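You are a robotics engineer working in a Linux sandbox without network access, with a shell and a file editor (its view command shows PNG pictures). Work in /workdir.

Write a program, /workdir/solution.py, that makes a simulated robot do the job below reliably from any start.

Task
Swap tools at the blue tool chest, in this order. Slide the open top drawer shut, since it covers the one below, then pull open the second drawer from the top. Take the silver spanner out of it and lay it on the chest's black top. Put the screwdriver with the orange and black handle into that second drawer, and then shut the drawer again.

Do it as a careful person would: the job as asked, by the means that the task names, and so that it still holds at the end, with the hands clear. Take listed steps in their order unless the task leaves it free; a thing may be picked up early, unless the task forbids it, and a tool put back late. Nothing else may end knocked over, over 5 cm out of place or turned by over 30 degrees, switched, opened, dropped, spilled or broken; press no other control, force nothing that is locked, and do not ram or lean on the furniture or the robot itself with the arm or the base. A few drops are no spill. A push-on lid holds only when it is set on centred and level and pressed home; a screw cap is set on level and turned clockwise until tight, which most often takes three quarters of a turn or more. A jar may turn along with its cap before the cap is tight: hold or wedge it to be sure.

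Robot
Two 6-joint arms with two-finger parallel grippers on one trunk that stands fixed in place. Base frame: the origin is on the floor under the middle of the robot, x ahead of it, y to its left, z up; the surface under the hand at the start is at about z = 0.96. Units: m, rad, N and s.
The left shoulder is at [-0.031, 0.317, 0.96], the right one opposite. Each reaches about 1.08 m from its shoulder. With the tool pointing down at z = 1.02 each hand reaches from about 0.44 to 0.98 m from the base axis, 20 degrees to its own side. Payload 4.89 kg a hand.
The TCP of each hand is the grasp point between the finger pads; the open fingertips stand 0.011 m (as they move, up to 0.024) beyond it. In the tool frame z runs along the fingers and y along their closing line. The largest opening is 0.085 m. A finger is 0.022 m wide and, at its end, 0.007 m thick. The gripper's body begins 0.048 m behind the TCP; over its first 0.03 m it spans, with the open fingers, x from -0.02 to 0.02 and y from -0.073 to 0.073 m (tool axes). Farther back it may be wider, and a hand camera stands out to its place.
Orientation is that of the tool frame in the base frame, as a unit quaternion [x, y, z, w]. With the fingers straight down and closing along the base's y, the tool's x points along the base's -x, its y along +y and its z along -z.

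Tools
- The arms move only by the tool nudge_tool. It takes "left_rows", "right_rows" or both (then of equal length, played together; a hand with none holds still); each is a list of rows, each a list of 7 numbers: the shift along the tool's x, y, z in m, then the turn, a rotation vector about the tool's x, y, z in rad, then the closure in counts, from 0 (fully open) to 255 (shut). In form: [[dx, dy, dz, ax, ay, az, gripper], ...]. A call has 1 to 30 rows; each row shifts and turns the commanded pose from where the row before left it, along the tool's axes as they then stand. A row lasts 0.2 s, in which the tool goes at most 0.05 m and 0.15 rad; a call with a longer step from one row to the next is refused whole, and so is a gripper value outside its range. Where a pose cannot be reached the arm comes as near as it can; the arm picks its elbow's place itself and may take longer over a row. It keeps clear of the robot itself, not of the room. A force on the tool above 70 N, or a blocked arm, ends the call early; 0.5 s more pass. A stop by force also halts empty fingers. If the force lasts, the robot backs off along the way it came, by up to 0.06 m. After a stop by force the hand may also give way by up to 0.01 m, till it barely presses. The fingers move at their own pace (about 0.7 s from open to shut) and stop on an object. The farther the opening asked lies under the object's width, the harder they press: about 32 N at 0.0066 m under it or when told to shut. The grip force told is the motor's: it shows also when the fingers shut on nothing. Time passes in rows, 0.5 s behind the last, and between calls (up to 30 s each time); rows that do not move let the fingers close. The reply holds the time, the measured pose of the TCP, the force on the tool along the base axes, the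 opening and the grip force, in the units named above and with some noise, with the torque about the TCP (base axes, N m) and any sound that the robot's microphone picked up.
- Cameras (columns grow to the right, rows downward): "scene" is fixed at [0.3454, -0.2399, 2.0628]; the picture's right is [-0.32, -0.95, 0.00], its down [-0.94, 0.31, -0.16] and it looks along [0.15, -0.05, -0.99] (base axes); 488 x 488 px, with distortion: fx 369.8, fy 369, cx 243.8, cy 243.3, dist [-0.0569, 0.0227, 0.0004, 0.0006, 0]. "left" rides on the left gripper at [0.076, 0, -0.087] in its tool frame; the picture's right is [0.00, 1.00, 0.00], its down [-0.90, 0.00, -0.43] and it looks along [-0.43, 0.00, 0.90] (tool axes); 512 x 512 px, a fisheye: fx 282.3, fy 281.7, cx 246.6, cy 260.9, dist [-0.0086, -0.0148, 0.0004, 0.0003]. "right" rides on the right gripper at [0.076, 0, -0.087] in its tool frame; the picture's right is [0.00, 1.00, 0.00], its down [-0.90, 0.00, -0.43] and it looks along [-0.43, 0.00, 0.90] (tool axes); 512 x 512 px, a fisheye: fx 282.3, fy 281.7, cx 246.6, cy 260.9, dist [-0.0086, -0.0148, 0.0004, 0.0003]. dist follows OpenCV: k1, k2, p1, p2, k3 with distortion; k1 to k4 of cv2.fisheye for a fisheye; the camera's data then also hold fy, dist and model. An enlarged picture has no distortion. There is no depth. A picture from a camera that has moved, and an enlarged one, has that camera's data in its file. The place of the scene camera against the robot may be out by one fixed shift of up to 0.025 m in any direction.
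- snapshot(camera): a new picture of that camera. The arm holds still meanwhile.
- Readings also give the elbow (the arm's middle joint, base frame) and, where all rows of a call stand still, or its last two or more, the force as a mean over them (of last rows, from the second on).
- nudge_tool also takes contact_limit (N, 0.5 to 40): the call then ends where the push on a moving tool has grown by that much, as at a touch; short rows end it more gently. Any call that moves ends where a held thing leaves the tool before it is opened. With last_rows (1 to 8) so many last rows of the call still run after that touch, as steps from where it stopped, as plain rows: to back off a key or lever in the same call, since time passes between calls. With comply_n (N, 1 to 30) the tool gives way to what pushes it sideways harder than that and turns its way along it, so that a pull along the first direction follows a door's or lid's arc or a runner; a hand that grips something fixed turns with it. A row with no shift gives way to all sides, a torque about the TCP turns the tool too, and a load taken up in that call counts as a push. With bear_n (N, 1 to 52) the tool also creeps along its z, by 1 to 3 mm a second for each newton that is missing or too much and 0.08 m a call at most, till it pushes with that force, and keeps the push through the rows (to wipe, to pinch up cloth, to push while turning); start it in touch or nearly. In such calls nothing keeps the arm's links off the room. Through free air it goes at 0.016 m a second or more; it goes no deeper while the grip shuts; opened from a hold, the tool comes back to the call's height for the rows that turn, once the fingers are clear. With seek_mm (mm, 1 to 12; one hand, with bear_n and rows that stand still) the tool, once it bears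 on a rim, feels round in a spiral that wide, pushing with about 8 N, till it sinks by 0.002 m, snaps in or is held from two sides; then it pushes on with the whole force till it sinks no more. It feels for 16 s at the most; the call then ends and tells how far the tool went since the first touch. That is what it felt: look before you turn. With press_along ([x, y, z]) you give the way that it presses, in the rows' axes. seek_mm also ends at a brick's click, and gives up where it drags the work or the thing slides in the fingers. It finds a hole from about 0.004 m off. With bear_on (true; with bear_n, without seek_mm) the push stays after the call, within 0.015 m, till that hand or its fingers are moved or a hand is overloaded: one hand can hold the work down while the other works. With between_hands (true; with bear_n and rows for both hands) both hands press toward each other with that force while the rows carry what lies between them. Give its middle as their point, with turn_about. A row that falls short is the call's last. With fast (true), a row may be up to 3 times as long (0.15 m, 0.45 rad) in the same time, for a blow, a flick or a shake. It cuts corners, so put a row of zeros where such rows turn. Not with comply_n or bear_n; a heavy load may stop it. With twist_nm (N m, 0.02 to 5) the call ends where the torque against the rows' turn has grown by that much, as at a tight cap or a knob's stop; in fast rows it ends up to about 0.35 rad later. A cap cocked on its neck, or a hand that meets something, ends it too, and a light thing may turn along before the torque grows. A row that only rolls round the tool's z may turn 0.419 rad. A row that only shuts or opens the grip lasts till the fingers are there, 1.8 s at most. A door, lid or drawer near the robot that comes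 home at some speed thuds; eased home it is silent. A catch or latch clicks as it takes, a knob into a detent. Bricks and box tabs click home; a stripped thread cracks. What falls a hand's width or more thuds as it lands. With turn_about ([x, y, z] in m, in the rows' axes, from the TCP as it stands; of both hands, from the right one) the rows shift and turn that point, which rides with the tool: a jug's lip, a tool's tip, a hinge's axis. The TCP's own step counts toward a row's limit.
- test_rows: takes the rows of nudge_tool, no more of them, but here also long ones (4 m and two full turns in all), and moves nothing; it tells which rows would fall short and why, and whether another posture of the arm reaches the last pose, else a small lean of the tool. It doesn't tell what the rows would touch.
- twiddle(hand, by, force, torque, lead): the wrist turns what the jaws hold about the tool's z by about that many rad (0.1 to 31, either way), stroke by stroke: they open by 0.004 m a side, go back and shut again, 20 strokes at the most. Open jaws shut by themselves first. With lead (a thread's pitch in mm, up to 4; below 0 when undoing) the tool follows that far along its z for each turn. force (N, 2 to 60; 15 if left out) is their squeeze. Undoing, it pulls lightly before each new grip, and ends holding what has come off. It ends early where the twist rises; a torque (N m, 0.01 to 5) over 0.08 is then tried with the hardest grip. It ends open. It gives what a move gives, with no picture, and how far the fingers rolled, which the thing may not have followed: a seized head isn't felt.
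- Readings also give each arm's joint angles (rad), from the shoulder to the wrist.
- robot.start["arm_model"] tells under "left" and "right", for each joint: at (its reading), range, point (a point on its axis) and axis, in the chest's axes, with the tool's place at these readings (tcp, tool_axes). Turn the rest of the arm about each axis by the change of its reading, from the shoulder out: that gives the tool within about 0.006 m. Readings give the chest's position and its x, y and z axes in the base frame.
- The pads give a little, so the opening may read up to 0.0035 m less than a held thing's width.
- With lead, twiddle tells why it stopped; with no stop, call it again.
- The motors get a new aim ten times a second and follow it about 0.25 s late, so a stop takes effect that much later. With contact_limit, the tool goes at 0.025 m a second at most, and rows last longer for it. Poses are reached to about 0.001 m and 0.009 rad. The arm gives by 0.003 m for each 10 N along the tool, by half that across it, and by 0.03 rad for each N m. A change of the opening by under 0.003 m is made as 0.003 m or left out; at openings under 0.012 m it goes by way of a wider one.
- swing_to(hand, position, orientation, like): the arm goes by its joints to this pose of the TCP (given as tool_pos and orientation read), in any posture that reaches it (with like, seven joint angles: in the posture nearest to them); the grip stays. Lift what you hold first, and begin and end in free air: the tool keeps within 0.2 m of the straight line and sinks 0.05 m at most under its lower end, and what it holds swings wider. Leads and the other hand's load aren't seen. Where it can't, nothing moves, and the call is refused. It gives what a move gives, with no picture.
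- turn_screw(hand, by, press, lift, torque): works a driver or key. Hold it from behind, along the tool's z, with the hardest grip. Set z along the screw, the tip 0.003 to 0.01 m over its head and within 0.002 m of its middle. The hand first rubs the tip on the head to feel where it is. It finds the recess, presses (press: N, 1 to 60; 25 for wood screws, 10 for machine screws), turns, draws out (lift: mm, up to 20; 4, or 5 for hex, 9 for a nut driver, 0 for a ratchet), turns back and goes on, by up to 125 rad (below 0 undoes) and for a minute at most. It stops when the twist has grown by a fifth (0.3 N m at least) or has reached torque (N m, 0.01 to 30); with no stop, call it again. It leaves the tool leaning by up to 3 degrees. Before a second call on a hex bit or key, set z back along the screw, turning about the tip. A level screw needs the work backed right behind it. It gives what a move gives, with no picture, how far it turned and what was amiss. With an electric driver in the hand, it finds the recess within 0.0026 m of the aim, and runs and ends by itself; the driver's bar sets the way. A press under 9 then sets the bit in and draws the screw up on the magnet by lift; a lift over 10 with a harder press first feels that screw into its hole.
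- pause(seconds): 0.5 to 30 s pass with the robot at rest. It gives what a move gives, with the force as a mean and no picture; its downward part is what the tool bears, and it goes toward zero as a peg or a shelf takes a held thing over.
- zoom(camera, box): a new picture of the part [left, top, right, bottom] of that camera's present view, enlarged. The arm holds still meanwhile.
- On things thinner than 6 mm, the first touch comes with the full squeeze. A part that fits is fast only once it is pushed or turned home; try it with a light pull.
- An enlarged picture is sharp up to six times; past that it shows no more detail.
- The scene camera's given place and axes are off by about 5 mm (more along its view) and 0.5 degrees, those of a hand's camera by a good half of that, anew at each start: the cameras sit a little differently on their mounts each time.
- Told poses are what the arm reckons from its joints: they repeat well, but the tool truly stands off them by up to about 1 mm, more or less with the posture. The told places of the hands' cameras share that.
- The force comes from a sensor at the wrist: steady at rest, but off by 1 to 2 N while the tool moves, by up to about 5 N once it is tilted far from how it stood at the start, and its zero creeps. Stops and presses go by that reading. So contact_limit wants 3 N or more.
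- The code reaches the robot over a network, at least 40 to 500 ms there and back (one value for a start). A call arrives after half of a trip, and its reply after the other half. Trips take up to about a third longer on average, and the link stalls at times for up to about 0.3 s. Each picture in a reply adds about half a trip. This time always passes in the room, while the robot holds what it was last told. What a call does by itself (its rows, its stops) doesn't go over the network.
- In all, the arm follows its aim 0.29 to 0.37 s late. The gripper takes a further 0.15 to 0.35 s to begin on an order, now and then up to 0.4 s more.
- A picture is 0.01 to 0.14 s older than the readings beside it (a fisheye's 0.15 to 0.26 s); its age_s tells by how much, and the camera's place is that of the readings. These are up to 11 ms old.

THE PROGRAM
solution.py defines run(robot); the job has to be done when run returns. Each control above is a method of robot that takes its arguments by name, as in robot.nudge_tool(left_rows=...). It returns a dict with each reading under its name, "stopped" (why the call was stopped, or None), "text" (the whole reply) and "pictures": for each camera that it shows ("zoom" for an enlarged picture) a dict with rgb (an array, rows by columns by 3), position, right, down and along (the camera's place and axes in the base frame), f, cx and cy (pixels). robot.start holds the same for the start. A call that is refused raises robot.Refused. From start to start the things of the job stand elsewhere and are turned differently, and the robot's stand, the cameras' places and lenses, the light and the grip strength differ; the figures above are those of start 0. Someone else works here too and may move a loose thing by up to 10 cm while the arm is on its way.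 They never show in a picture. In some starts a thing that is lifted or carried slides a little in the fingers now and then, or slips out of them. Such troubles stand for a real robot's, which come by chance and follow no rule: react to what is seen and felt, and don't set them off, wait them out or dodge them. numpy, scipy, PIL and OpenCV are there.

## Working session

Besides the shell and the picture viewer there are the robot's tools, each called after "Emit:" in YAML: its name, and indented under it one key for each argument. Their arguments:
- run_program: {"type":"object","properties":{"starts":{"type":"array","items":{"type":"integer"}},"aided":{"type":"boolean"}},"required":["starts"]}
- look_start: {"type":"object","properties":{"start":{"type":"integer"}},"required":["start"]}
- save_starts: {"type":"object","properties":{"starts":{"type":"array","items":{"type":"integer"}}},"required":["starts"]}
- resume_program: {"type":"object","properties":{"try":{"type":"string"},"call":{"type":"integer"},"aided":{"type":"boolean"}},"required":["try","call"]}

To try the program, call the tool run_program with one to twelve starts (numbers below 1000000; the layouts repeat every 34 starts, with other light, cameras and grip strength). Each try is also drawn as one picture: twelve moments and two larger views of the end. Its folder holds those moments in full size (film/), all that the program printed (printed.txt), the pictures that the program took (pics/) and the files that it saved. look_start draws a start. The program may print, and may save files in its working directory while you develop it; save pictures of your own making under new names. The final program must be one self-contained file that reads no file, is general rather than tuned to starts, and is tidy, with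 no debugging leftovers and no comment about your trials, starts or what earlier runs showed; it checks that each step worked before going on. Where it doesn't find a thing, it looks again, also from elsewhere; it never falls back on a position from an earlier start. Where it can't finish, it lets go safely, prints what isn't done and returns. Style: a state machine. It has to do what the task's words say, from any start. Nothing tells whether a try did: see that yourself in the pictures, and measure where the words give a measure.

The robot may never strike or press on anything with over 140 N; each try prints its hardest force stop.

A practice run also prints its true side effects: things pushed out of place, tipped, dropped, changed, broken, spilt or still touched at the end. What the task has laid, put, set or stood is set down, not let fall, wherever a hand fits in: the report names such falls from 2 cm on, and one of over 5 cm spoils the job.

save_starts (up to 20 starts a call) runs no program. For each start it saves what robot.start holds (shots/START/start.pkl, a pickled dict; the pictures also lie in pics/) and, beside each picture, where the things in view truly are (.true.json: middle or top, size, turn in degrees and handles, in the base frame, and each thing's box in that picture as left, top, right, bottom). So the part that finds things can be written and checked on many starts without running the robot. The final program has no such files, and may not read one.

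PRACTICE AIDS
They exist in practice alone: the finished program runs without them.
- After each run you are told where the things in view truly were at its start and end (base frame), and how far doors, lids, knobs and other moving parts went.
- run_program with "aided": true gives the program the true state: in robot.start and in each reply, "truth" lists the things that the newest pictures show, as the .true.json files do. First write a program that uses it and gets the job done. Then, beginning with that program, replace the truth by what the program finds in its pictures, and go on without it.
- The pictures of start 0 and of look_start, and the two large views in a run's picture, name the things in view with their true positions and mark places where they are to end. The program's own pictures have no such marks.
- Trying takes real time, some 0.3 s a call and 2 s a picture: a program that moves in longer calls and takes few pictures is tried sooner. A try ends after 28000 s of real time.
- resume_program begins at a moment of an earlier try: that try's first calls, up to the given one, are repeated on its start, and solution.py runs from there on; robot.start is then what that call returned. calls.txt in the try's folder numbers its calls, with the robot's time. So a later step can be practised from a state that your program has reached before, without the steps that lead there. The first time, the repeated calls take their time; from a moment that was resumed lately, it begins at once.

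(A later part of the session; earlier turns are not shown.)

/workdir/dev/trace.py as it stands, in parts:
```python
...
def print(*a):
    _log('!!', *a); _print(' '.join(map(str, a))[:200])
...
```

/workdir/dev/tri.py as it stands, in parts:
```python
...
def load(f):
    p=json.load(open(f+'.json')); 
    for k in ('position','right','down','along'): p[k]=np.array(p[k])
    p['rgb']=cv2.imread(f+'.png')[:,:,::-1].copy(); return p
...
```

Emit:
run_program:
  starts: [200,201,202,203,204,205,206,207,208,209,210,211]

```text
start 200: the program ran to its end; ended at 222 s after 128 calls; force stops 0; side effects: none; picture: runs/021_start200/film.png
truly, at the start (base frame, m): top tool chest drawer middle [0.749, 0.0, 0.872], slid to 0.12 (shut 0.0, open 0.375); tool chest top top [0.968, 0.0, 0.96], turned -90.0 degrees; cross screwdriver middle [0.959, 0.099, 0.975], turned -40.0 degrees
truly, at the end (base frame, m): top tool chest drawer middle [0.869, 0.0, 0.872], slid to -0.0 (shut 0.0, open 0.375); second tool chest drawer middle [0.869, 0.0, 0.779], slid to -0.0 (shut 0.0, open 0.375); spanner middle [0.846, -0.147, 0.964], turned -89.0 degrees; tool chest top top [0.968, 0.0, 0.96], turned -90.0 degrees
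truly, parts that move: top tool chest drawer slides from 0 (shut) to 375 (open) mm: 120 at the start, -0 to 120 on the way, -0 at the end; fourth tool chest drawer slides from 0 (shut) to 375 (open) mm: 0 at the start, 0 to 0 on the way, 0 at the end; fifth tool chest drawer slides from 0 (shut) to 375 (open) mm: 0 at the start, 0 to 0 on the way, 0 at the end; second tool chest drawer slides from 0 (shut) to 375 (open) mm: 375 at the start, -0 to 375 on the way, -0 at the end; third tool chest drawer slides from 0 (shut) to 375 (open) mm: 0 at the start, 0 to 0 on the way, 0 at the end
Done.

start 201: the program ran to its end; ended at 242 s after 117 calls; force stops 0; side effects: none; picture: runs/021_start201/film.png
truly, at the start (base frame, m): top tool chest drawer middle [0.699, 0.05, 0.872], slid to 0.12 (shut 0.0, open 0.375); tool chest top top [0.918, 0.05, 0.96], turned -90.0 degrees; cross screwdriver middle [0.86, -0.225, 0.975], turned -7.0 degrees; vice jaw middle [0.532, -0.58, 0.95], slid to -0.0 (shut 0.0, open 0.08)
truly, at the end (base frame, m): top tool chest drawer middle [0.819, 0.05, 0.872], slid to -0.0 (shut 0.0, open 0.375); second tool chest drawer middle [0.819, 0.05, 0.779], slid to -0.0 (shut 0.0, open 0.375); spanner middle [0.766, 0.046, 0.964], turned -89.0 degrees; tool chest top top [0.918, 0.05, 0.96], turned -90.0 degrees; cross screwdriver middle [0.869, -0.107, 0.774], turned -29.0 degrees; vice screw bar middle [0.458, -0.58, 0.926], turned to -0.0 degrees (shut 0.0, open 200.0); vice jaw middle [0.532, -0.58, 0.95], slid to -0.0 (shut 0.0, open 0.08)
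truly, parts that move: top tool chest drawer slides from 0 (shut) to 375 (open) mm: 120 at the start, -0 to 120 on the way, -0 at the end; vice jaw slides from 0 (shut) to 80 (open) mm: -0 at the start, -0 to -0 on the way, -0 at the end; vice screw bar turns from 0 (shut) to 200 (open) degrees: -0 at the start, -0 to -0 on the way, -0 at the end; fifth tool chest drawer slides from 0 (shut) to 375 (open) mm: 0 at the start, 0 to 0 on the way, 0 at the end; second tool chest drawer slides from 0 (shut) to 375 (open) mm: 375 at the start, -0 to 375 on the way, -0 at the end; third tool chest drawer slides from 0 (shut) to 375 (open) mm: 0 at the start, 0 to 0 on the way, 0 at the end
Done.

start 202: the program ran to its end; ended at 231 s after 122 calls; force stops 0; side effects: none; picture: runs/021_start202/film.png
truly, at the start (base frame, m): top tool chest drawer middle [0.699, 0.1, 0.872], slid to 0.12 (shut 0.0, open 0.375); second tool chest drawer middle [0.819, 0.1, 0.779], slid to 0.0 (shut 0.0, open 0.375); tool chest top top [0.918, 0.1, 0.96], turned -90.0 degrees; cross screwdriver middle [0.912, 0.151, 0.975], turned 111.0 degrees
truly, at the end (base frame, m): top tool chest drawer middle [0.819, 0.1, 0.872], slid to -0.0 (shut 0.0, open 0.375); second tool chest drawer middle [0.819, 0.1, 0.779], slid to -0.0 (shut 0.0, open 0.375); spanner middle [0.796, -0.056, 0.964], turned -74.0 degrees; tool chest top top [0.918, 0.1, 0.96], turned -90.0 degrees; vice screw bar middle [0.458, -0.53, 0.926], turned to -0.0 degrees (shut 0.0, open 200.0); vice jaw middle [0.532, -0.53, 0.95], slid to -0.0 (shut 0.0, open 0.08)
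truly, parts that move: top tool chest drawer slides from 0 (shut) to 375 (open) mm: 120 at the start, -0 to 120 on the way, -0 at the end; second tool chest drawer slides from 0 (shut) to 375 (open) mm: 0 at the start, 0 to 375 on the way, -0 at the end; vice screw bar turns from 0 (shut) to 200 (open) degrees: -0 at the start, -0 to -0 on the way, -0 at the end; vice jaw slides from 0 (shut) to 80 (open) mm: -0 at the start, -0 to -0 on the way, -0 at the end; third tool chest drawer slides from 0 (shut) to 375 (open) mm: 0 at the start, 0 to 0 on the way, 0 at the end; fourth tool chest drawer slides from 0 (shut) to 375 (open) mm: 0 at the start, 0 to 0 on the way, 0 at the end; fifth tool chest drawer slides from 0 (shut) to 375 (open) mm: 0 at the start, 0 to 0 on the way, 0 at the end
Done.

start 203: the program ran to its end; ended at 243 s after 129 calls; force stops 0; side effects: none; picture: runs/021_start203/film.png
truly, at the start (base frame, m): top tool chest drawer middle [0.699, 0.05, 0.872], slid to 0.12 (shut 0.0, open 0.375); tool chest top top [0.918, 0.05, 0.96], turned -90.0 degrees; cross screwdriver middle [0.955, 0.007, 0.975], turned -133.0 degrees
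truly, at the end (base frame, m): top tool chest drawer middle [0.819, 0.05, 0.872], slid to -0.0 (shut 0.0, open 0.375); second tool chest drawer middle [0.819, 0.05, 0.779], slid to -0.0 (shut 0.0, open 0.375); spanner middle [0.852, -0.19, 0.964], turned -179.0 degrees; tool chest top top [0.918, 0.05, 0.96], turned -90.0 degrees; vice screw bar middle [0.458, -0.58, 0.926], turned to -0.0 degrees (shut 0.0, open 200.0); vice jaw middle [0.532, -0.58, 0.95], slid to -0.0 (shut 0.0, open 0.08)
truly, parts that move: top tool chest drawer slides from 0 (shut) to 375 (open) mm: 120 at the start, 0 to 120 on the way, -0 at the end; vice screw bar turns from 0 (shut) to 200 (open) degrees: -0 at the start, -0 to -0 on the way, -0 at the end; vice jaw slides from 0 (shut) to 80 (open) mm: -0 at the start, -0 to -0 on the way, -0 at the end; fifth tool chest drawer slides from 0 (shut) to 375 (open) mm: 0 at the start, 0 to 0 on the way, 0 at the end; second tool chest drawer slides from 0 (shut) to 375 (open) mm: 375 at the start, -0 to 375 on the way, -0 at the end
Done.

start 204: the program ran to its end; ended at 363 s after 187 calls; force stops 0; side effects: none; picture: runs/021_start204/film.png
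truly, at the start (base frame, m): top tool chest drawer middle [0.53, -0.459, 0.872], slid to 0.12 (shut 0.0, open 0.375); tool chest top top [0.684, -0.614, 0.96], turned -135.0 degrees; cross screwdriver middle [0.66, -0.687, 0.975], turned 139.0 degrees
truly, at the end (base frame, m): top tool chest drawer middle [0.615, -0.544, 0.872], slid to -0.0 (shut 0.0, open 0.375); second tool chest drawer middle [0.615, -0.544, 0.779], slid to -0.0 (shut 0.0, open 0.375); spanner middle [0.722, -0.445, 0.964], turned -164.0 degrees; tool chest top top [0.684, -0.614, 0.96], turned -135.0 degrees; cross screwdriver middle [0.614, -0.476, 0.774], turned 46.0 degrees
truly, parts that move: top tool chest drawer slides from 0 (shut) to 375 (open) mm: 120 at the start, 0 to 120 on the way, -0 at the end; third tool chest drawer slides from 0 (shut) to 375 (open) mm: 0 at the start, 0 to 0 on the way, 0 at the end; fourth tool chest drawer slides from 0 (shut) to 375 (open) mm: 0 at the start, 0 to 0 on the way, 0 at the end; fifth tool chest drawer slides from 0 (shut) to 375 (open) mm: 0 at the start, 0 to 0 on the way, 0 at the end; second tool chest drawer slides from 0 (shut) to 375 (open) mm: 195.6 at the start, -0 to 195.6 on the way, -0 at the end
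The spanner: it slipped out of the fingers.
The spanner: it slipped out of the fingers.
Done.

start 205: the program ran to its end; ended at 295 s after 137 calls; force stops 0; side effects: none; picture: runs/021_start205/film.png
truly, at the start (base frame, m): top tool chest drawer middle [0.699, 0.05, 0.872], slid to 0.12 (shut 0.0, open 0.375); tool chest top top [0.918, 0.05, 0.96], turned -90.0 degrees; cross screwdriver middle [0.8, 0.14, 0.975], turned 50.0 degrees
truly, at the end (base frame, m): top tool chest drawer middle [0.819, 0.05, 0.872], slid to -0.0 (shut 0.0, open 0.375); second tool chest drawer middle [0.819, 0.05, 0.779], slid to -0.0 (shut 0.0, open 0.375); spanner middle [0.827, -0.095, 0.964], turned 61.0 degrees; tool chest top top [0.918, 0.05, 0.96], turned -90.0 degrees; vice screw bar middle [0.458, -0.58, 0.926], turned to -0.0 degrees (shut 0.0, open 200.0); vice jaw middle [0.533, -0.58, 0.95], slid to -0.0 (shut 0.0, open 0.08)
truly, parts that move: top tool chest drawer slides from 0 (shut) to 375 (open) mm: 120 at the start, -0 to 120 on the way, -0 at the end; vice screw bar turns from 0 (shut) to 200 (open) degrees: -0 at the start, -0 to -0 on the way, -0 at the end; vice jaw slides from 0 (shut) to 80 (open) mm: -0 at the start, -0 to -0 on the way, -0 at the end; fifth tool chest drawer slides from 0 (shut) to 375 (open) mm: 0 at the start, 0 to 0 on the way, 0 at the end; second tool chest drawer slides from 0 (shut) to 375 (open) mm: 375 at the start, 0 to 375 on the way, -0 at the end; third tool chest drawer slides from 0 (shut) to 375 (open) mm: 0 at the start, 0 to 0 on the way, 0 at the end
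The spanner: it slipped out of the fingers.
Done.

start 206: the program ran to its end; ended at 273 s after 153 calls; force stops 0; side effects: none; picture: runs/021_start206/film.png
truly, at the start (base frame, m): top tool chest drawer middle [0.749, 0.05, 0.872], slid to 0.12 (shut 0.0, open 0.375); tool chest top top [0.968, 0.05, 0.96], turned -90.0 degrees; cross screwdriver middle [0.934, 0.029, 0.975], turned 90.0 degrees; flat screwdriver middle [0.756, -0.085, 0.867], turned -90.0 degrees
truly, at the end (base frame, m): top tool chest drawer middle [0.869, 0.05, 0.872], slid to -0.0 (shut 0.0, open 0.375); second tool chest drawer middle [0.869, 0.05, 0.779], slid to -0.0 (shut 0.0, open 0.375); spanner middle [0.881, 0.293, 0.964], turned 16.0 degrees; tool chest top top [0.968, 0.05, 0.96], turned -90.0 degrees
truly, parts that move: top tool chest drawer slides from 0 (shut) to 375 (open) mm: 120 at the start, -0 to 120 on the way, -0 at the end; fourth tool chest drawer slides from 0 (shut) to 375 (open) mm: 0 at the start, 0 to 0 on the way, 0 at the end; fifth tool chest drawer slides from 0 (shut) to 375 (open) mm: 0 at the start, 0 to 0 on the way, 0 at the end; second tool chest drawer slides from 0 (shut) to 375 (open) mm: 375 at the start, -0 to 375 on the way, -0 at the end; third tool chest drawer slides from 0 (shut) to 375 (open) mm: 0 at the start, 0 to 0 on the way, 0 at the end
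The screwdriver: it slipped out of the fingers.
Done.

start 207: the program ran to its end; ended at 247 s after 118 calls; force stops 0; side effects: none; picture: runs/021_start207/film.png
truly, at the start (base frame, m): top tool chest drawer middle [0.699, 0.0, 0.872], slid to 0.12 (shut 0.0, open 0.375); tool chest top top [0.918, 0.0, 0.96], turned -90.0 degrees; cross screwdriver middle [0.799, 0.013, 0.975], turned -173.0 degrees
truly, at the end (base frame, m): top tool chest drawer middle [0.819, 0.0, 0.872], slid to -0.0 (shut 0.0, open 0.375); second tool chest drawer middle [0.819, 0.0, 0.779], slid to -0.0 (shut 0.0, open 0.375); spanner middle [0.862, -0.202, 0.964], turned 16.0 degrees; tool chest top top [0.918, 0.0, 0.96], turned -90.0 degrees; cross screwdriver middle [0.871, 0.011, 0.774], turned -152.0 degrees
truly, parts that move: top tool chest drawer slides from 0 (shut) to 375 (open) mm: 120 at the start, -0 to 120 on the way, -0 at the end; second tool chest drawer slides from 0 (shut) to 375 (open) mm: 375 at the start, -0 to 375 on the way, -0 at the end; third tool chest drawer slides from 0 (shut) to 375 (open) mm: 0 at the start, 0 to 0 on the way, 0 at the end
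Done.

start 208: the program ran to its end; ended at 257 s after 135 calls; force stops 0; side effects: none; picture: runs/021_start208/film.png
truly, at the start (base frame, m): top tool chest drawer middle [0.699, 0.0, 0.872], slid to 0.12 (shut 0.0, open 0.375); tool chest top top [0.918, 0.0, 0.96], turned -90.0 degrees; cross screwdriver middle [0.935, -0.064, 0.975], turned -125.0 degrees
truly, at the end (base frame, m): top tool chest drawer middle [0.819, 0.0, 0.872], slid to -0.0 (shut 0.0, open 0.375); second tool chest drawer middle [0.819, 0.0, 0.779], slid to -0.0 (shut 0.0, open 0.375); spanner middle [0.763, 0.047, 0.964], turned 91.0 degrees; tool chest top top [0.918, 0.0, 0.96], turned -90.0 degrees; cross screwdriver middle [0.886, -0.05, 0.774], turned -118.0 degrees
truly, parts that move: top tool chest drawer slides from 0 (shut) to 375 (open) mm: 120 at the start, 0 to 120 on the way, -0 at the end; fifth tool chest drawer slides from 0 (shut) to 375 (open) mm: 0 at the start, 0 to 0 on the way, 0 at the end; second tool chest drawer slides from 0 (shut) to 375 (open) mm: 375 at the start, -0 to 375 on the way, -0 at the end; third tool chest drawer slides from 0 (shut) to 375 (open) mm: 0 at the start, 0 to 0 on the way, 0 at the end
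The spanner: it slipped out of the fingers.
Done.

start 209: the program ran to its end; ended at 317 s after 160 calls; force stops 0; side effects: none; picture: runs/021_start209/film.png
truly, at the start (base frame, m): top tool chest drawer middle [0.699, 0.1, 0.872], slid to 0.12 (shut 0.0, open 0.375); tool chest top top [0.918, 0.1, 0.96], turned -90.0 degrees; cross screwdriver middle [0.92, 0.088, 0.975], turned 141.0 degrees
truly, at the end (base frame, m): top tool chest drawer middle [0.819, 0.1, 0.872], slid to -0.0 (shut 0.0, open 0.375); second tool chest drawer middle [0.819, 0.1, 0.779], slid to -0.0 (shut 0.0, open 0.375); spanner middle [0.824, -0.098, 0.964], turned -44.0 degrees; tool chest top top [0.918, 0.1, 0.96], turned -90.0 degrees; vice screw bar middle [0.458, -0.53, 0.926], turned to -0.0 degrees (shut 0.0, open 200.0); vice jaw middle [0.532, -0.53, 0.95], slid to -0.0 (shut 0.0, open 0.08)
truly, parts that move: top tool chest drawer slides from 0 (shut) to 375 (open) mm: 120 at the start, -0 to 120 on the way, -0 at the end; vice screw bar turns from 0 (shut) to 200 (open) degrees: -0 at the start, -0 to -0 on the way, -0 at the end; vice jaw slides from 0 (shut) to 80 (open) mm: -0 at the start, -0 to -0 on the way, -0 at the end; fifth tool chest drawer slides from 0 (shut) to 375 (open) mm: 0 at the start, 0 to 0 on the way, 0 at the end; second tool chest drawer slides from 0 (shut) to 375 (open) mm: 374.7 at the start, -0 to 374.7 on the way, -0 at the end; third tool chest drawer slides from 0 (shut) to 375 (open) mm: 0 at the start, 0 to 0 on the way, 0 at the end
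The spanner: it slipped out of the fingers.
The spanner was not between the fingers.
Done.

start 210: the program ran to its end; ended at 315 s after 162 calls; force stops 0; side effects: none; picture: runs/021_start210/film.png
truly, at the start (base frame, m): top tool chest drawer middle [0.749, 0.1, 0.872], slid to 0.12 (shut 0.0, open 0.375); tool chest top top [0.968, 0.1, 0.96], turned -90.0 degrees; cross screwdriver middle [1.042, -0.067, 0.975], turned 48.0 degrees
truly, at the end (base frame, m): top tool chest drawer middle [0.869, 0.1, 0.872], slid to 0.0 (shut 0.0, open 0.375); second tool chest drawer middle [0.869, 0.1, 0.779], slid to -0.0 (shut 0.0, open 0.375); spanner middle [0.814, -0.095, 0.964], turned -89.0 degrees; tool chest top top [0.968, 0.1, 0.96], turned -90.0 degrees; vice screw bar middle [0.508, -0.53, 0.926], turned to -0.0 degrees (shut 0.0, open 200.0); vice jaw middle [0.582, -0.53, 0.95], slid to -0.0 (shut 0.0, open 0.08)
truly, parts that move: top tool chest drawer slides from 0 (shut) to 375 (open) mm: 120 at the start, -0 to 120 on the way, 0 at the end; vice screw bar turns from 0 (shut) to 200 (open) degrees: -0 at the start, -0 to -0 on the way, -0 at the end; vice jaw slides from 0 (shut) to 80 (open) mm: -0 at the start, -0 to -0 on the way, -0 at the end; fourth tool chest drawer slides from 0 (shut) to 375 (open) mm: 0 at the start, 0 to 0 on the way, 0 at the end; fifth tool chest drawer slides from 0 (shut) to 375 (open) mm: 0 at the start, 0 to 0 on the way, 0 at the end; second tool chest drawer slides from 0 (shut) to 375 (open) mm: 375 at the start, 0 to 375 on the way, -0 at the end; third tool chest drawer slides from 0 (shut) to 375 (open) mm: 0 at the start, 0 to 0 on the way, 0 at the end
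The screwdriver: it slipped out of the fingers.
The screwdriver: it slipped out of the fingers.
Done.

start 211: the program ran to its end; ended at 220 s after 120 calls; force stops 0; side effects: none; picture: runs/021_start211/film.png
truly, at the start (base frame, m): top tool chest drawer middle [0.749, 0.05, 0.872], slid to 0.12 (shut 0.0, open 0.375); tool chest top top [0.968, 0.05, 0.96], turned -90.0 degrees; cross screwdriver middle [0.916, 0.137, 0.975], turned -10.0 degrees; flat screwdriver middle [0.751, -0.085, 0.867], turned -90.0 degrees
truly, at the end (base frame, m): top tool chest drawer middle [0.869, 0.05, 0.872], slid to -0.0 (shut 0.0, open 0.375); second tool chest drawer middle [0.869, 0.05, 0.779], slid to -0.0 (shut 0.0, open 0.375); spanner middle [0.81, -0.097, 0.964], turned 91.0 degrees; tool chest top top [0.968, 0.05, 0.96], turned -90.0 degrees
truly, parts that move: top tool chest drawer slides from 0 (shut) to 375 (open) mm: 120 at the start, -0 to 120 on the way, -0 at the end; fourth tool chest drawer slides from 0 (shut) to 375 (open) mm: 0 at the start, 0 to 0 on the way, 0 at the end; fifth tool chest drawer slides from 0 (shut) to 375 (open) mm: 0 at the start, 0 to 0 on the way, 0 at the end; second tool chest drawer slides from 0 (shut) to 375 (open) mm: 375 at the start, -0 to 375 on the way, -0 at the end; third tool chest drawer slides from 0 (shut) to 375 (open) mm: 0 at the start, 0 to 0 on the way, 0 at the end
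Done.
```

```bash
cd /workdir/dev; cat > proof.py <<'E'
import sys,glob
from PIL import Image,ImageDraw
ds=sorted(glob.glob('/workdir/runs/'+sys.argv[1]+'_start*'),key=lambda d:int(d.split('start')[-1]))
S=250; W=Image.new('RGB',(6*S,S*((len(ds)+2)//3)))
for k,d in enumerate(ds):
    p=sorted(glob.glob(d+'/pics/*.png'))
    a=Image.open(p[-2]).convert('RGB').crop((96,60,416,380)).resize((S,S),Image.LANCZOS)
    f=Image.open(sorted(glob.glob(d+'/film/*.png'))[-1]).convert('RGB'); w,h=f.size
    b=f.crop((w//2-150,0,w//2+150,300)).resize((S,S),Image.LANCZOS)
    x,y=(k%3)*2*S,(k//3)*S
    W.paste(a,(x,y)); W.paste(b,(x+S,y)); ImageDraw.Draw(W).text((x+3,y+3),d.split('start')[-1],fill=(255,255,0))
W.save('/tmp/proof.png')
E
python3 proof.py 021
```

```text
(no output)
```

View /tmp/proof.png

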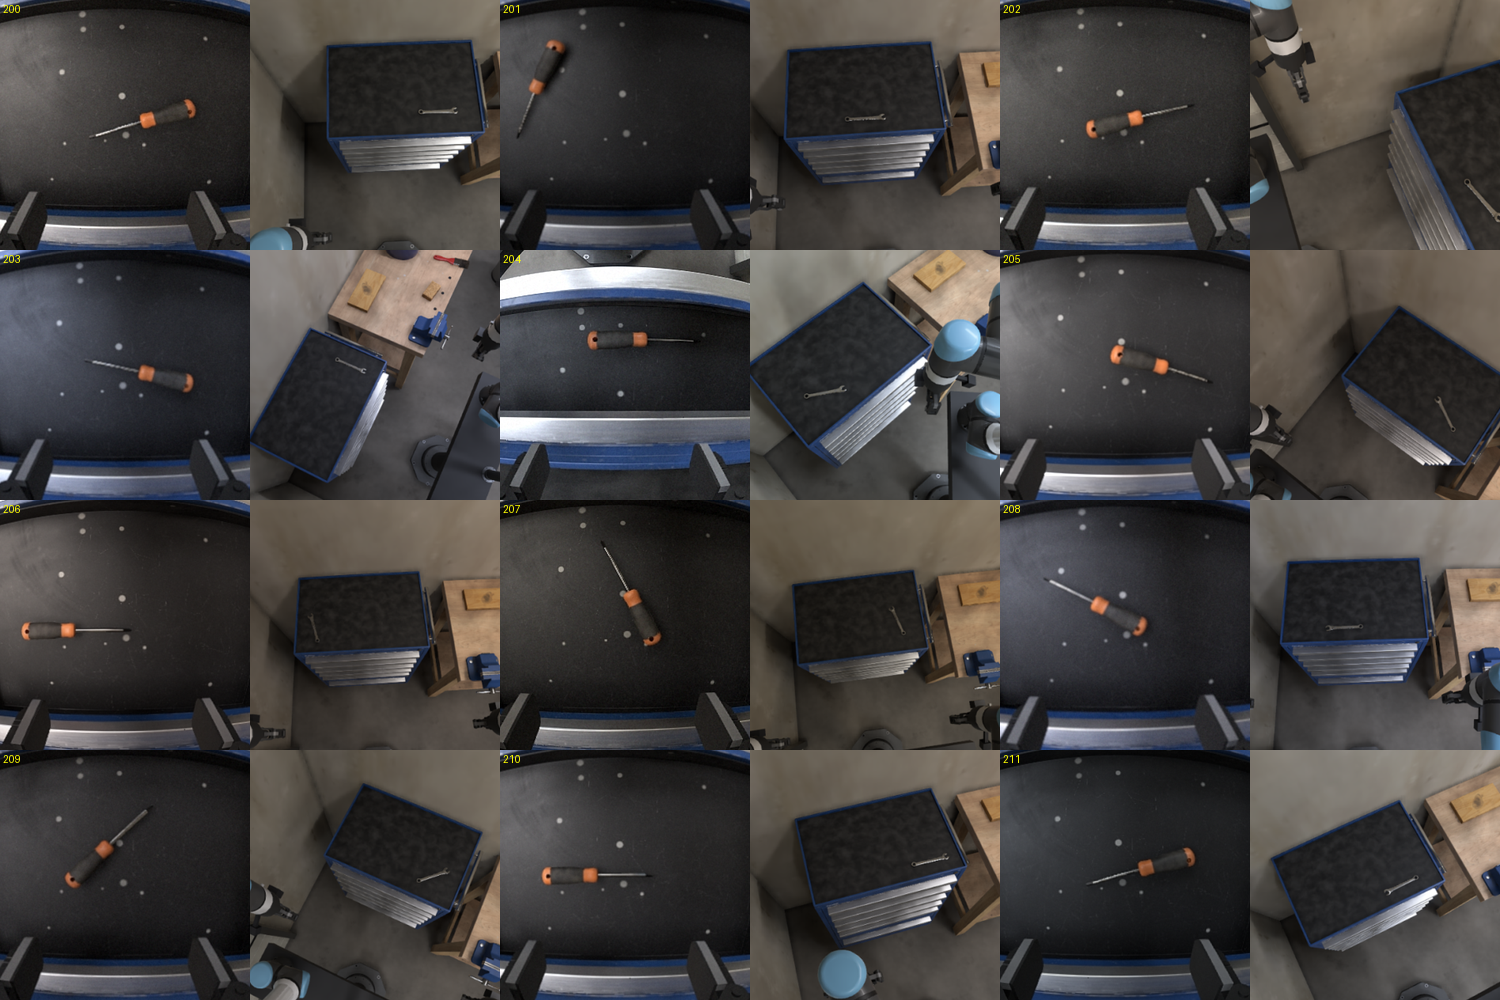

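```bash
cd /workdir; python3 - <<'E'
import json,glob
f=sorted(glob.glob('shots/14/pics/*scene*.true.json'))[0]
t=json.load(open(f))
t=t if isinstance(t,list) else t.get('things',t)
for x in t:
    if 'top' in x['name'] and 'drawer' not in x['name']: print(x)
E
```

```text
{'name': 'tool chest top', 'top': [0.968, 0.1, 0.96], 'size': [0.656, 0.436], 'yaw': -90.0}
```

Emit:
run_program:
  starts: [212,213,214,215,216,217,218,219,220,221,222]

```text
start 212: the program ran to its end; ended at 228 s after 121 calls; force stops 0; side effects: none; picture: runs/022_start212/film.png
truly, at the start (base frame, m): top tool chest drawer middle [0.699, 0.05, 0.872], slid to 0.12 (shut 0.0, open 0.375); second tool chest drawer middle [0.819, 0.05, 0.779], slid to 0.0 (shut 0.0, open 0.375); tool chest top top [0.918, 0.05, 0.96], turned -90.0 degrees; cross screwdriver middle [0.86, 0.046, 0.975], turned -170.0 degrees
truly, at the end (base frame, m): top tool chest drawer middle [0.819, 0.05, 0.872], slid to -0.0 (shut 0.0, open 0.375); second tool chest drawer middle [0.819, 0.05, 0.779], slid to -0.0 (shut 0.0, open 0.375); spanner middle [0.855, -0.145, 0.964], turned 15.0 degrees; tool chest top top [0.918, 0.05, 0.96], turned -90.0 degrees; vice screw bar middle [0.458, -0.58, 0.926], turned to -0.0 degrees (shut 0.0, open 200.0); vice jaw middle [0.533, -0.58, 0.95], slid to -0.0 (shut 0.0, open 0.08)
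truly, parts that move: top tool chest drawer slides from 0 (shut) to 375 (open) mm: 120 at the start, -0 to 120 on the way, -0 at the end; second tool chest drawer slides from 0 (shut) to 375 (open) mm: 0 at the start, 0 to 375 on the way, -0 at the end; vice screw bar turns from 0 (shut) to 200 (open) degrees: -0 at the start, -0 to -0 on the way, -0 at the end; vice jaw slides from 0 (shut) to 80 (open) mm: -0 at the start, -0 to -0 on the way, -0 at the end; third tool chest drawer slides from 0 (shut) to 375 (open) mm: 0 at the start, 0 to 0 on the way, 0 at the end; fourth tool chest drawer slides from 0 (shut) to 375 (open) mm: 0 at the start, 0 to 0 on the way, 0 at the end; fifth tool chest drawer slides from 0 (shut) to 375 (open) mm: 0 at the start, 0 to 0 on the way, 0 at the end
Done.

start 213: the program ran to its end; ended at 244 s after 119 calls; force stops 0; side effects: none; picture: runs/022_start213/film.png
truly, at the start (base frame, m): top tool chest drawer middle [0.699, 0.05, 0.872], slid to 0.12 (shut 0.0, open 0.375); second tool chest drawer middle [0.819, 0.05, 0.779], slid to 0.0 (shut 0.0, open 0.375); tool chest top top [0.918, 0.05, 0.96], turned -90.0 degrees; cross screwdriver middle [0.937, -0.002, 0.975], turned 49.0 degrees; vice jaw middle [0.532, -0.58, 0.95], slid to -0.0 (shut 0.0, open 0.08)
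truly, at the end (base frame, m): top tool chest drawer middle [0.819, 0.05, 0.872], slid to -0.0 (shut 0.0, open 0.375); second tool chest drawer middle [0.819, 0.05, 0.779], slid to -0.0 (shut 0.0, open 0.375); spanner middle [0.795, 0.198, 0.964], turned -90.0 degrees; tool chest top top [0.918, 0.05, 0.96], turned -90.0 degrees; cross screwdriver middle [0.924, 0.01, 0.774], turned 73.0 degrees; vice screw bar middle [0.458, -0.58, 0.926], turned to -0.0 degrees (shut 0.0, open 200.0); vice jaw middle [0.532, -0.58, 0.95], slid to -0.0 (shut 0.0, open 0.08)
truly, parts that move: top tool chest drawer slides from 0 (shut) to 375 (open) mm: 120 at the start, -0 to 120 on the way, -0 at the end; second tool chest drawer slides from 0 (shut) to 375 (open) mm: 0 at the start, 0 to 375 on the way, -0 at the end; vice jaw slides from 0 (shut) to 80 (open) mm: -0 at the start, -0 to -0 on the way, -0 at the end; vice screw bar turns from 0 (shut) to 200 (open) degrees: -0 at the start, -0 to -0 on the way, -0 at the end; third tool chest drawer slides from 0 (shut) to 375 (open) mm: 0 at the start, 0 to 0 on the way, 0 at the end
Done.

start 214: the program ran to its end; ended at 230 s after 121 calls; force stops 0; side effects: none; picture: runs/022_start214/film.png
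truly, at the start (base frame, m): top tool chest drawer middle [0.699, 0.0, 0.872], slid to 0.12 (shut 0.0, open 0.375); tool chest top top [0.918, 0.0, 0.96], turned -90.0 degrees; cross screwdriver middle [0.897, 0.128, 0.975], turned 11.0 degrees
truly, at the end (base frame, m): top tool chest drawer middle [0.819, 0.0, 0.872], slid to 0.0 (shut 0.0, open 0.375); second tool chest drawer middle [0.819, 0.0, 0.779], slid to -0.0 (shut 0.0, open 0.375); spanner middle [0.86, -0.102, 0.964], turned 17.0 degrees; tool chest top top [0.918, 0.0, 0.96], turned -90.0 degrees
truly, parts that move: top tool chest drawer slides from 0 (shut) to 375 (open) mm: 120 at the start, -0 to 120 on the way, 0 at the end; fifth tool chest drawer slides from 0 (shut) to 375 (open) mm: 0 at the start, 0 to 0 on the way, 0 at the end; second tool chest drawer slides from 0 (shut) to 375 (open) mm: 375 at the start, -0 to 375 on the way, -0 at the end; third tool chest drawer slides from 0 (shut) to 375 (open) mm: 0 at the start, 0 to 0 on the way, 0 at the end
Done.

start 215: the program ran to its end; ended at 228 s after 119 calls; force stops 0; side effects: none; picture: runs/022_start215/film.png
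truly, at the start (base frame, m): top tool chest drawer middle [0.699, 0.05, 0.872], slid to 0.12 (shut 0.0, open 0.375); second tool chest drawer middle [0.819, 0.05, 0.779], slid to 0.0 (shut 0.0, open 0.375); tool chest top top [0.918, 0.05, 0.96], turned -90.0 degrees; cross screwdriver middle [0.966, 0.077, 0.975], turned -112.0 degrees
truly, at the end (base frame, m): top tool chest drawer middle [0.819, 0.05, 0.872], slid to -0.0 (shut 0.0, open 0.375); second tool chest drawer middle [0.819, 0.05, 0.779], slid to -0.0 (shut 0.0, open 0.375); spanner middle [0.824, -0.145, 0.964], turned 136.0 degrees; tool chest top top [0.918, 0.05, 0.96], turned -90.0 degrees; vice screw bar middle [0.458, -0.58, 0.926], turned to -0.0 degrees (shut 0.0, open 200.0); vice jaw middle [0.532, -0.58, 0.95], slid to -0.0 (shut 0.0, open 0.08)
truly, parts that move: top tool chest drawer slides from 0 (shut) to 375 (open) mm: 120 at the start, -0 to 120 on the way, -0 at the end; second tool chest drawer slides from 0 (shut) to 375 (open) mm: 0 at the start, 0 to 375 on the way, -0 at the end; vice screw bar turns from 0 (shut) to 200 (open) degrees: -0 at the start, -0 to -0 on the way, -0 at the end; vice jaw slides from 0 (shut) to 80 (open) mm: -0 at the start, -0 to -0 on the way, -0 at the end; third tool chest drawer slides from 0 (shut) to 375 (open) mm: 0 at the start, 0 to 0 on the way, 0 at the end
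Done.

start 216: the program ran to its end; ended at 229 s after 119 calls; force stops 0; side effects: none; picture: runs/022_start216/film.png
truly, at the start (base frame, m): top tool chest drawer middle [0.699, 0.05, 0.872], slid to 0.12 (shut 0.0, open 0.375); tool chest top top [0.918, 0.05, 0.96], turned -90.0 degrees; cross screwdriver middle [0.763, 0.02, 0.975], turned 98.0 degrees
truly, at the end (base frame, m): top tool chest drawer middle [0.819, 0.05, 0.872], slid to -0.0 (shut 0.0, open 0.375); second tool chest drawer middle [0.819, 0.05, 0.779], slid to -0.0 (shut 0.0, open 0.375); spanner middle [0.884, -0.142, 0.964], turned 46.0 degrees; tool chest top top [0.918, 0.05, 0.96], turned -90.0 degrees; cross screwdriver middle [0.932, 0.011, 0.774], turned 90.0 degrees; vice screw bar middle [0.458, -0.58, 0.926], turned to -0.0 degrees (shut 0.0, open 200.0); vice jaw middle [0.532, -0.58, 0.95], slid to -0.0 (shut 0.0, open 0.08)
truly, parts that move: top tool chest drawer slides from 0 (shut) to 375 (open) mm: 120 at the start, -0 to 120 on the way, -0 at the end; vice screw bar turns from 0 (shut) to 200 (open) degrees: -0 at the start, -0 to -0 on the way, -0 at the end; vice jaw slides from 0 (shut) to 80 (open) mm: -0 at the start, -0 to -0 on the way, -0 at the end; fifth tool chest drawer slides from 0 (shut) to 375 (open) mm: 0 at the start, 0 to 0 on the way, 0 at the end; second tool chest drawer slides from 0 (shut) to 375 (open) mm: 375 at the start, -0 to 375 on the way, -0 at the end; third tool chest drawer slides from 0 (shut) to 375 (open) mm: 0 at the start, 0 to 0 on the way, 0 at the end
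Done.

start 217: the program ran to its end; ended at 457 s after 230 calls; force stops 0; side effects: none; picture: runs/022_start217/film.png
truly, at the start (base frame, m): top tool chest drawer middle [0.699, 0.1, 0.872], slid to 0.12 (shut 0.0, open 0.375); tool chest top top [0.918, 0.1, 0.96], turned -90.0 degrees; cross screwdriver middle [0.899, 0.113, 0.975], turned -115.0 degrees
truly, at the end (base frame, m): top tool chest drawer middle [0.819, 0.1, 0.872], slid to -0.0 (shut 0.0, open 0.375); second tool chest drawer middle [0.819, 0.1, 0.779], slid to -0.0 (shut 0.0, open 0.375); spanner middle [0.822, 0.29, 0.964], turned -134.0 degrees; tool chest top top [0.918, 0.1, 0.96], turned -90.0 degrees; vice screw bar middle [0.458, -0.53, 0.926], turned to -0.0 degrees (shut 0.0, open 200.0); vice jaw middle [0.532, -0.53, 0.95], slid to -0.0 (shut 0.0, open 0.08)
truly, parts that move: top tool chest drawer slides from 0 (shut) to 375 (open) mm: 120 at the start, -0 to 120 on the way, -0 at the end; vice screw bar turns from 0 (shut) to 200 (open) degrees: -0 at the start, -0 to -0 on the way, -0 at the end; vice jaw slides from 0 (shut) to 80 (open) mm: -0 at the start, -0 to -0 on the way, -0 at the end; fifth tool chest drawer slides from 0 (shut) to 375 (open) mm: 0 at the start, 0 to 0 on the way, 0 at the end; second tool chest drawer slides from 0 (shut) to 375 (open) mm: 375 at the start, -0 to 375 on the way, -0 at the end; third tool chest drawer slides from 0 (shut) to 375 (open) mm: 0 at the start, 0 to 0 on the way, 0 at the end
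The spanner: it slipped out of the fingers.
The spanner was not between the fingers.
The spanner was not between the fingers.
The spanner was not between the fingers.
Done.

start 218: the program ran to its end; ended at 231 s after 122 calls; force stops 0; side effects: none; picture: runs/022_start218/film.png
truly, at the start (base frame, m): top tool chest drawer middle [0.749, 0.1, 0.872], slid to 0.12 (shut 0.0, open 0.375); tool chest top top [0.968, 0.1, 0.96], turned -90.0 degrees; cross screwdriver middle [0.861, 0.181, 0.975], turned -89.0 degrees; vice jaw middle [0.582, -0.53, 0.95], slid to -0.0 (shut 0.0, open 0.08)
truly, at the end (base frame, m): top tool chest drawer middle [0.869, 0.1, 0.872], slid to -0.0 (shut 0.0, open 0.375); second tool chest drawer middle [0.869, 0.1, 0.779], slid to -0.0 (shut 0.0, open 0.375); spanner middle [0.877, 0.39, 0.964], turned 1.0 degrees; tool chest top top [0.968, 0.1, 0.96], turned -90.0 degrees; vice screw bar middle [0.508, -0.53, 0.926], turned to -0.0 degrees (shut 0.0, open 200.0); vice jaw middle [0.582, -0.53, 0.95], slid to -0.0 (shut 0.0, open 0.08)
truly, parts that move: top tool chest drawer slides from 0 (shut) to 375 (open) mm: 120 at the start, -0 to 120 on the way, -0 at the end; vice jaw slides from 0 (shut) to 80 (open) mm: -0 at the start, -0 to -0 on the way, -0 at the end; vice screw bar turns from 0 (shut) to 200 (open) degrees: -0 at the start, -0 to -0 on the way, -0 at the end; fifth tool chest drawer slides from 0 (shut) to 375 (open) mm: 0 at the start, 0 to 0 on the way, 0 at the end; second tool chest drawer slides from 0 (shut) to 375 (open) mm: 375 at the start, -0 to 375 on the way, -0 at the end; third tool chest drawer slides from 0 (shut) to 375 (open) mm: 0 at the start, 0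 to 0 on the way, 0 at the end
Done.

start 219: the program ran to its end; ended at 219 s after 117 calls; force stops 0; side effects: none; picture: runs/022_start219/film.png
truly, at the start (base frame, m): top tool chest drawer middle [0.699, 0.05, 0.872], slid to 0.12 (shut 0.0, open 0.375); tool chest top top [0.918, 0.05, 0.96], turned -90.0 degrees; cross screwdriver middle [0.931, -0.116, 0.975], turned 138.0 degrees
truly, at the end (base frame, m): top tool chest drawer middle [0.819, 0.05, 0.872], slid to 0.0 (shut 0.0, open 0.375); second tool chest drawer middle [0.819, 0.05, 0.779], slid to -0.0 (shut 0.0, open 0.375); spanner middle [0.761, 0.005, 0.964], turned 91.0 degrees; tool chest top top [0.918, 0.05, 0.96], turned -90.0 degrees; vice screw bar middle [0.458, -0.58, 0.926], turned to -0.0 degrees (shut 0.0, open 200.0); vice jaw middle [0.532, -0.58, 0.95], slid to -0.0 (shut 0.0, open 0.08)
truly, parts that move: top tool chest drawer slides from 0 (shut) to 375 (open) mm: 120 at the start, -0 to 120 on the way, 0 at the end; vice screw bar turns from 0 (shut) to 200 (open) degrees: -0 at the start, -0 to -0 on the way, -0 at the end; vice jaw slides from 0 (shut) to 80 (open) mm: -0 at the start, -0 to -0 on the way, -0 at the end; fifth tool chest drawer slides from 0 (shut) to 375 (open) mm: 0 at the start, 0 to 0 on the way, 0 at the end; second tool chest drawer slides from 0 (shut) to 375 (open) mm: 375 at the start, -0 to 375 on the way, -0 at the end; third tool chest drawer slides from 0 (shut) to 375 (open) mm: 0 at the start, 0 to 0 on the way, 0 at the end
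Done.

start 220: the program ran to its end; ended at 222 s after 123 calls; force stops 0; side effects: none; picture: runs/022_start220/film.png
truly, at the start (base frame, m): top tool chest drawer middle [0.749, 0.1, 0.872], slid to 0.12 (shut 0.0, open 0.375); tool chest top top [0.968, 0.1, 0.96], turned -90.0 degrees; cross screwdriver middle [0.867, 0.017, 0.975], turned -34.0 degrees
truly, at the end (base frame, m): top tool chest drawer middle [0.869, 0.1, 0.872], slid to -0.0 (shut 0.0, open 0.375); second tool chest drawer middle [0.869, 0.1, 0.779], slid to -0.0 (shut 0.0, open 0.375); spanner middle [0.848, -0.144, 0.964], turned -29.0 degrees; tool chest top top [0.968, 0.1, 0.96], turned -90.0 degrees; vice screw bar middle [0.508, -0.53, 0.926], turned to -0.0 degrees (shut 0.0, open 200.0); vice jaw middle [0.583, -0.53, 0.95], slid to -0.0 (shut 0.0, open 0.08)
truly, parts that move: top tool chest drawer slides from 0 (shut) to 375 (open) mm: 120 at the start, -0 to 120 on the way, -0 at the end; vice screw bar turns from 0 (shut) to 200 (open) degrees: -0 at the start, -0 to -0 on the way, -0 at the end; vice jaw slides from 0 (shut) to 80 (open) mm: -0 at the start, -0 to -0 on the way, -0 at the end; third tool chest drawer slides from 0 (shut) to 375 (open) mm: 0 at the start, 0 to 0 on the way, 0 at the end; fourth tool chest drawer slides from 0 (shut) to 375 (open) mm: 0 at the start, 0 to 0 on the way, 0 at the end; fifth tool chest drawer slides from 0 (shut) to 375 (open) mm: 0 at the start, 0 to 0 on the way, 0 at the end; second tool chest drawer slides from 0 (shut) to 375 (open) mm: 375 at the start, -0 to 375 on the way, -0 at the end
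Done.

start 221: the program ran to its end; ended at 301 s after 178 calls; force stops 0; side effects: none; picture: runs/022_start221/film.png
truly, at the start (base frame, m): top tool chest drawer middle [0.699, 0.0, 0.872], slid to 0.12 (shut 0.0, open 0.375); tool chest top top [0.918, 0.0, 0.96], turned -90.0 degrees; cross screwdriver middle [0.8, 0.082, 0.975], turned 170.0 degrees; flat screwdriver middle [0.691, -0.135, 0.867], turned -90.0 degrees
truly, at the end (base frame, m): top tool chest drawer middle [0.819, 0.0, 0.872], slid to 0.0 (shut 0.0, open 0.375); second tool chest drawer middle [0.819, 0.0, 0.779], slid to -0.0 (shut 0.0, open 0.375); spanner middle [0.855, -0.198, 0.964], turned 134.0 degrees; tool chest top top [0.918, 0.0, 0.96], turned -90.0 degrees
truly, parts that move: top tool chest drawer slides from 0 (shut) to 375 (open) mm: 120 at the start, 0 to 120 on the way, 0 at the end; fifth tool chest drawer slides from 0 (shut) to 375 (open) mm: 0 at the start, 0 to 0 on the way, 0 at the end; second tool chest drawer slides from 0 (shut) to 375 (open) mm: 375 at the start, -0 to 375 on the way, -0 at the end; third tool chest drawer slides from 0 (shut) to 375 (open) mm: 0 at the start, 0 to 0 on the way, 0 at the end
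The spanner: it slipped out of the fingers.
The spanner: it slipped out of the fingers.
The spanner: it slipped out of the fingers.
Done.

start 222: the program ran to its end; ended at 275 s after 143 calls; force stops 0; side effects: none; picture: runs/022_start222/film.png
truly, at the start (base frame, m): top tool chest drawer middle [0.699, 0.1, 0.872], slid to 0.12 (shut 0.0, open 0.375); tool chest top top [0.918, 0.1, 0.96], turned -90.0 degrees; cross screwdriver middle [0.791, 0.119, 0.975], turned 28.0 degrees
truly, at the end (base frame, m): top tool chest drawer middle [0.819, 0.1, 0.872], slid to -0.0 (shut 0.0, open 0.375); second tool chest drawer middle [0.819, 0.1, 0.779], slid to -0.0 (shut 0.0, open 0.375); spanner middle [0.857, 0.337, 0.964], turned -179.0 degrees; tool chest top top [0.918, 0.1, 0.96], turned -90.0 degrees; vice screw bar middle [0.458, -0.53, 0.926], turned to -0.0 degrees (shut 0.0, open 200.0); vice jaw middle [0.533, -0.53, 0.95], slid to -0.0 (shut 0.0, open 0.08)
truly, parts that move: top tool chest drawer slides from 0 (shut) to 375 (open) mm: 120 at the start, 0 to 120 on the way, -0 at the end; vice screw bar turns from 0 (shut) to 200 (open) degrees: -0 at the start, -0 to -0 on the way, -0 at the end; vice jaw slides from 0 (shut) to 80 (open) mm: -0 at the start, -0 to -0 on the way, -0 at the end; fifth tool chest drawer slides from 0 (shut) to 375 (open) mm: 0 at the start, 0 to 0 on the way, 0 at the end; second tool chest drawer slides from 0 (shut) to 375 (open) mm: 375 at the start, -0 to 375 on the way, -0 at the end; third tool chest drawer slides from 0 (shut) to 375 (open) mm: 0 at the start, 0 to 0 on the way, 0 at the end
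The screwdriver: it slipped out of the fingers.
Done.
```

```bash
cd /workdir/runs/022_start217; python3 - <<'E'
import glob
from PIL import Image,ImageDraw
p=sorted(glob.glob('pics/*.png')); print([x[5:-4] for x in p])
p=[x for x in p if 'scene' not in x][4:19]
S=270; W=Image.new('RGB',(5*S,3*S))
for k,f in enumerate(p):
    a=Image.open(f).convert('RGB').crop((76,40,436,400)).resize((S,S),Image.LANCZOS).point(lambda v:255*(v/255)**0.7)
    W.paste(a,((k%5)*S,(k//5)*S)); ImageDraw.Draw(W).text(((k%5)*S+3,(k//5)*S+3),f[5:-4],fill=(255,255,0))
W.save('/tmp/a.png')
E
```

```text
['000_left', '000_right', '000_scene', '005_scene', '010_left', '056_right', '060_right', '069_left', '087_left', '093_left', '107_left', '114_left', '128_left', '133_left', '138_left', '155_right', '162_right', '178_right', '188_left', '194_left', '206_left', '217_left', '221_left', '226_left', '247_left', '267_left']
```

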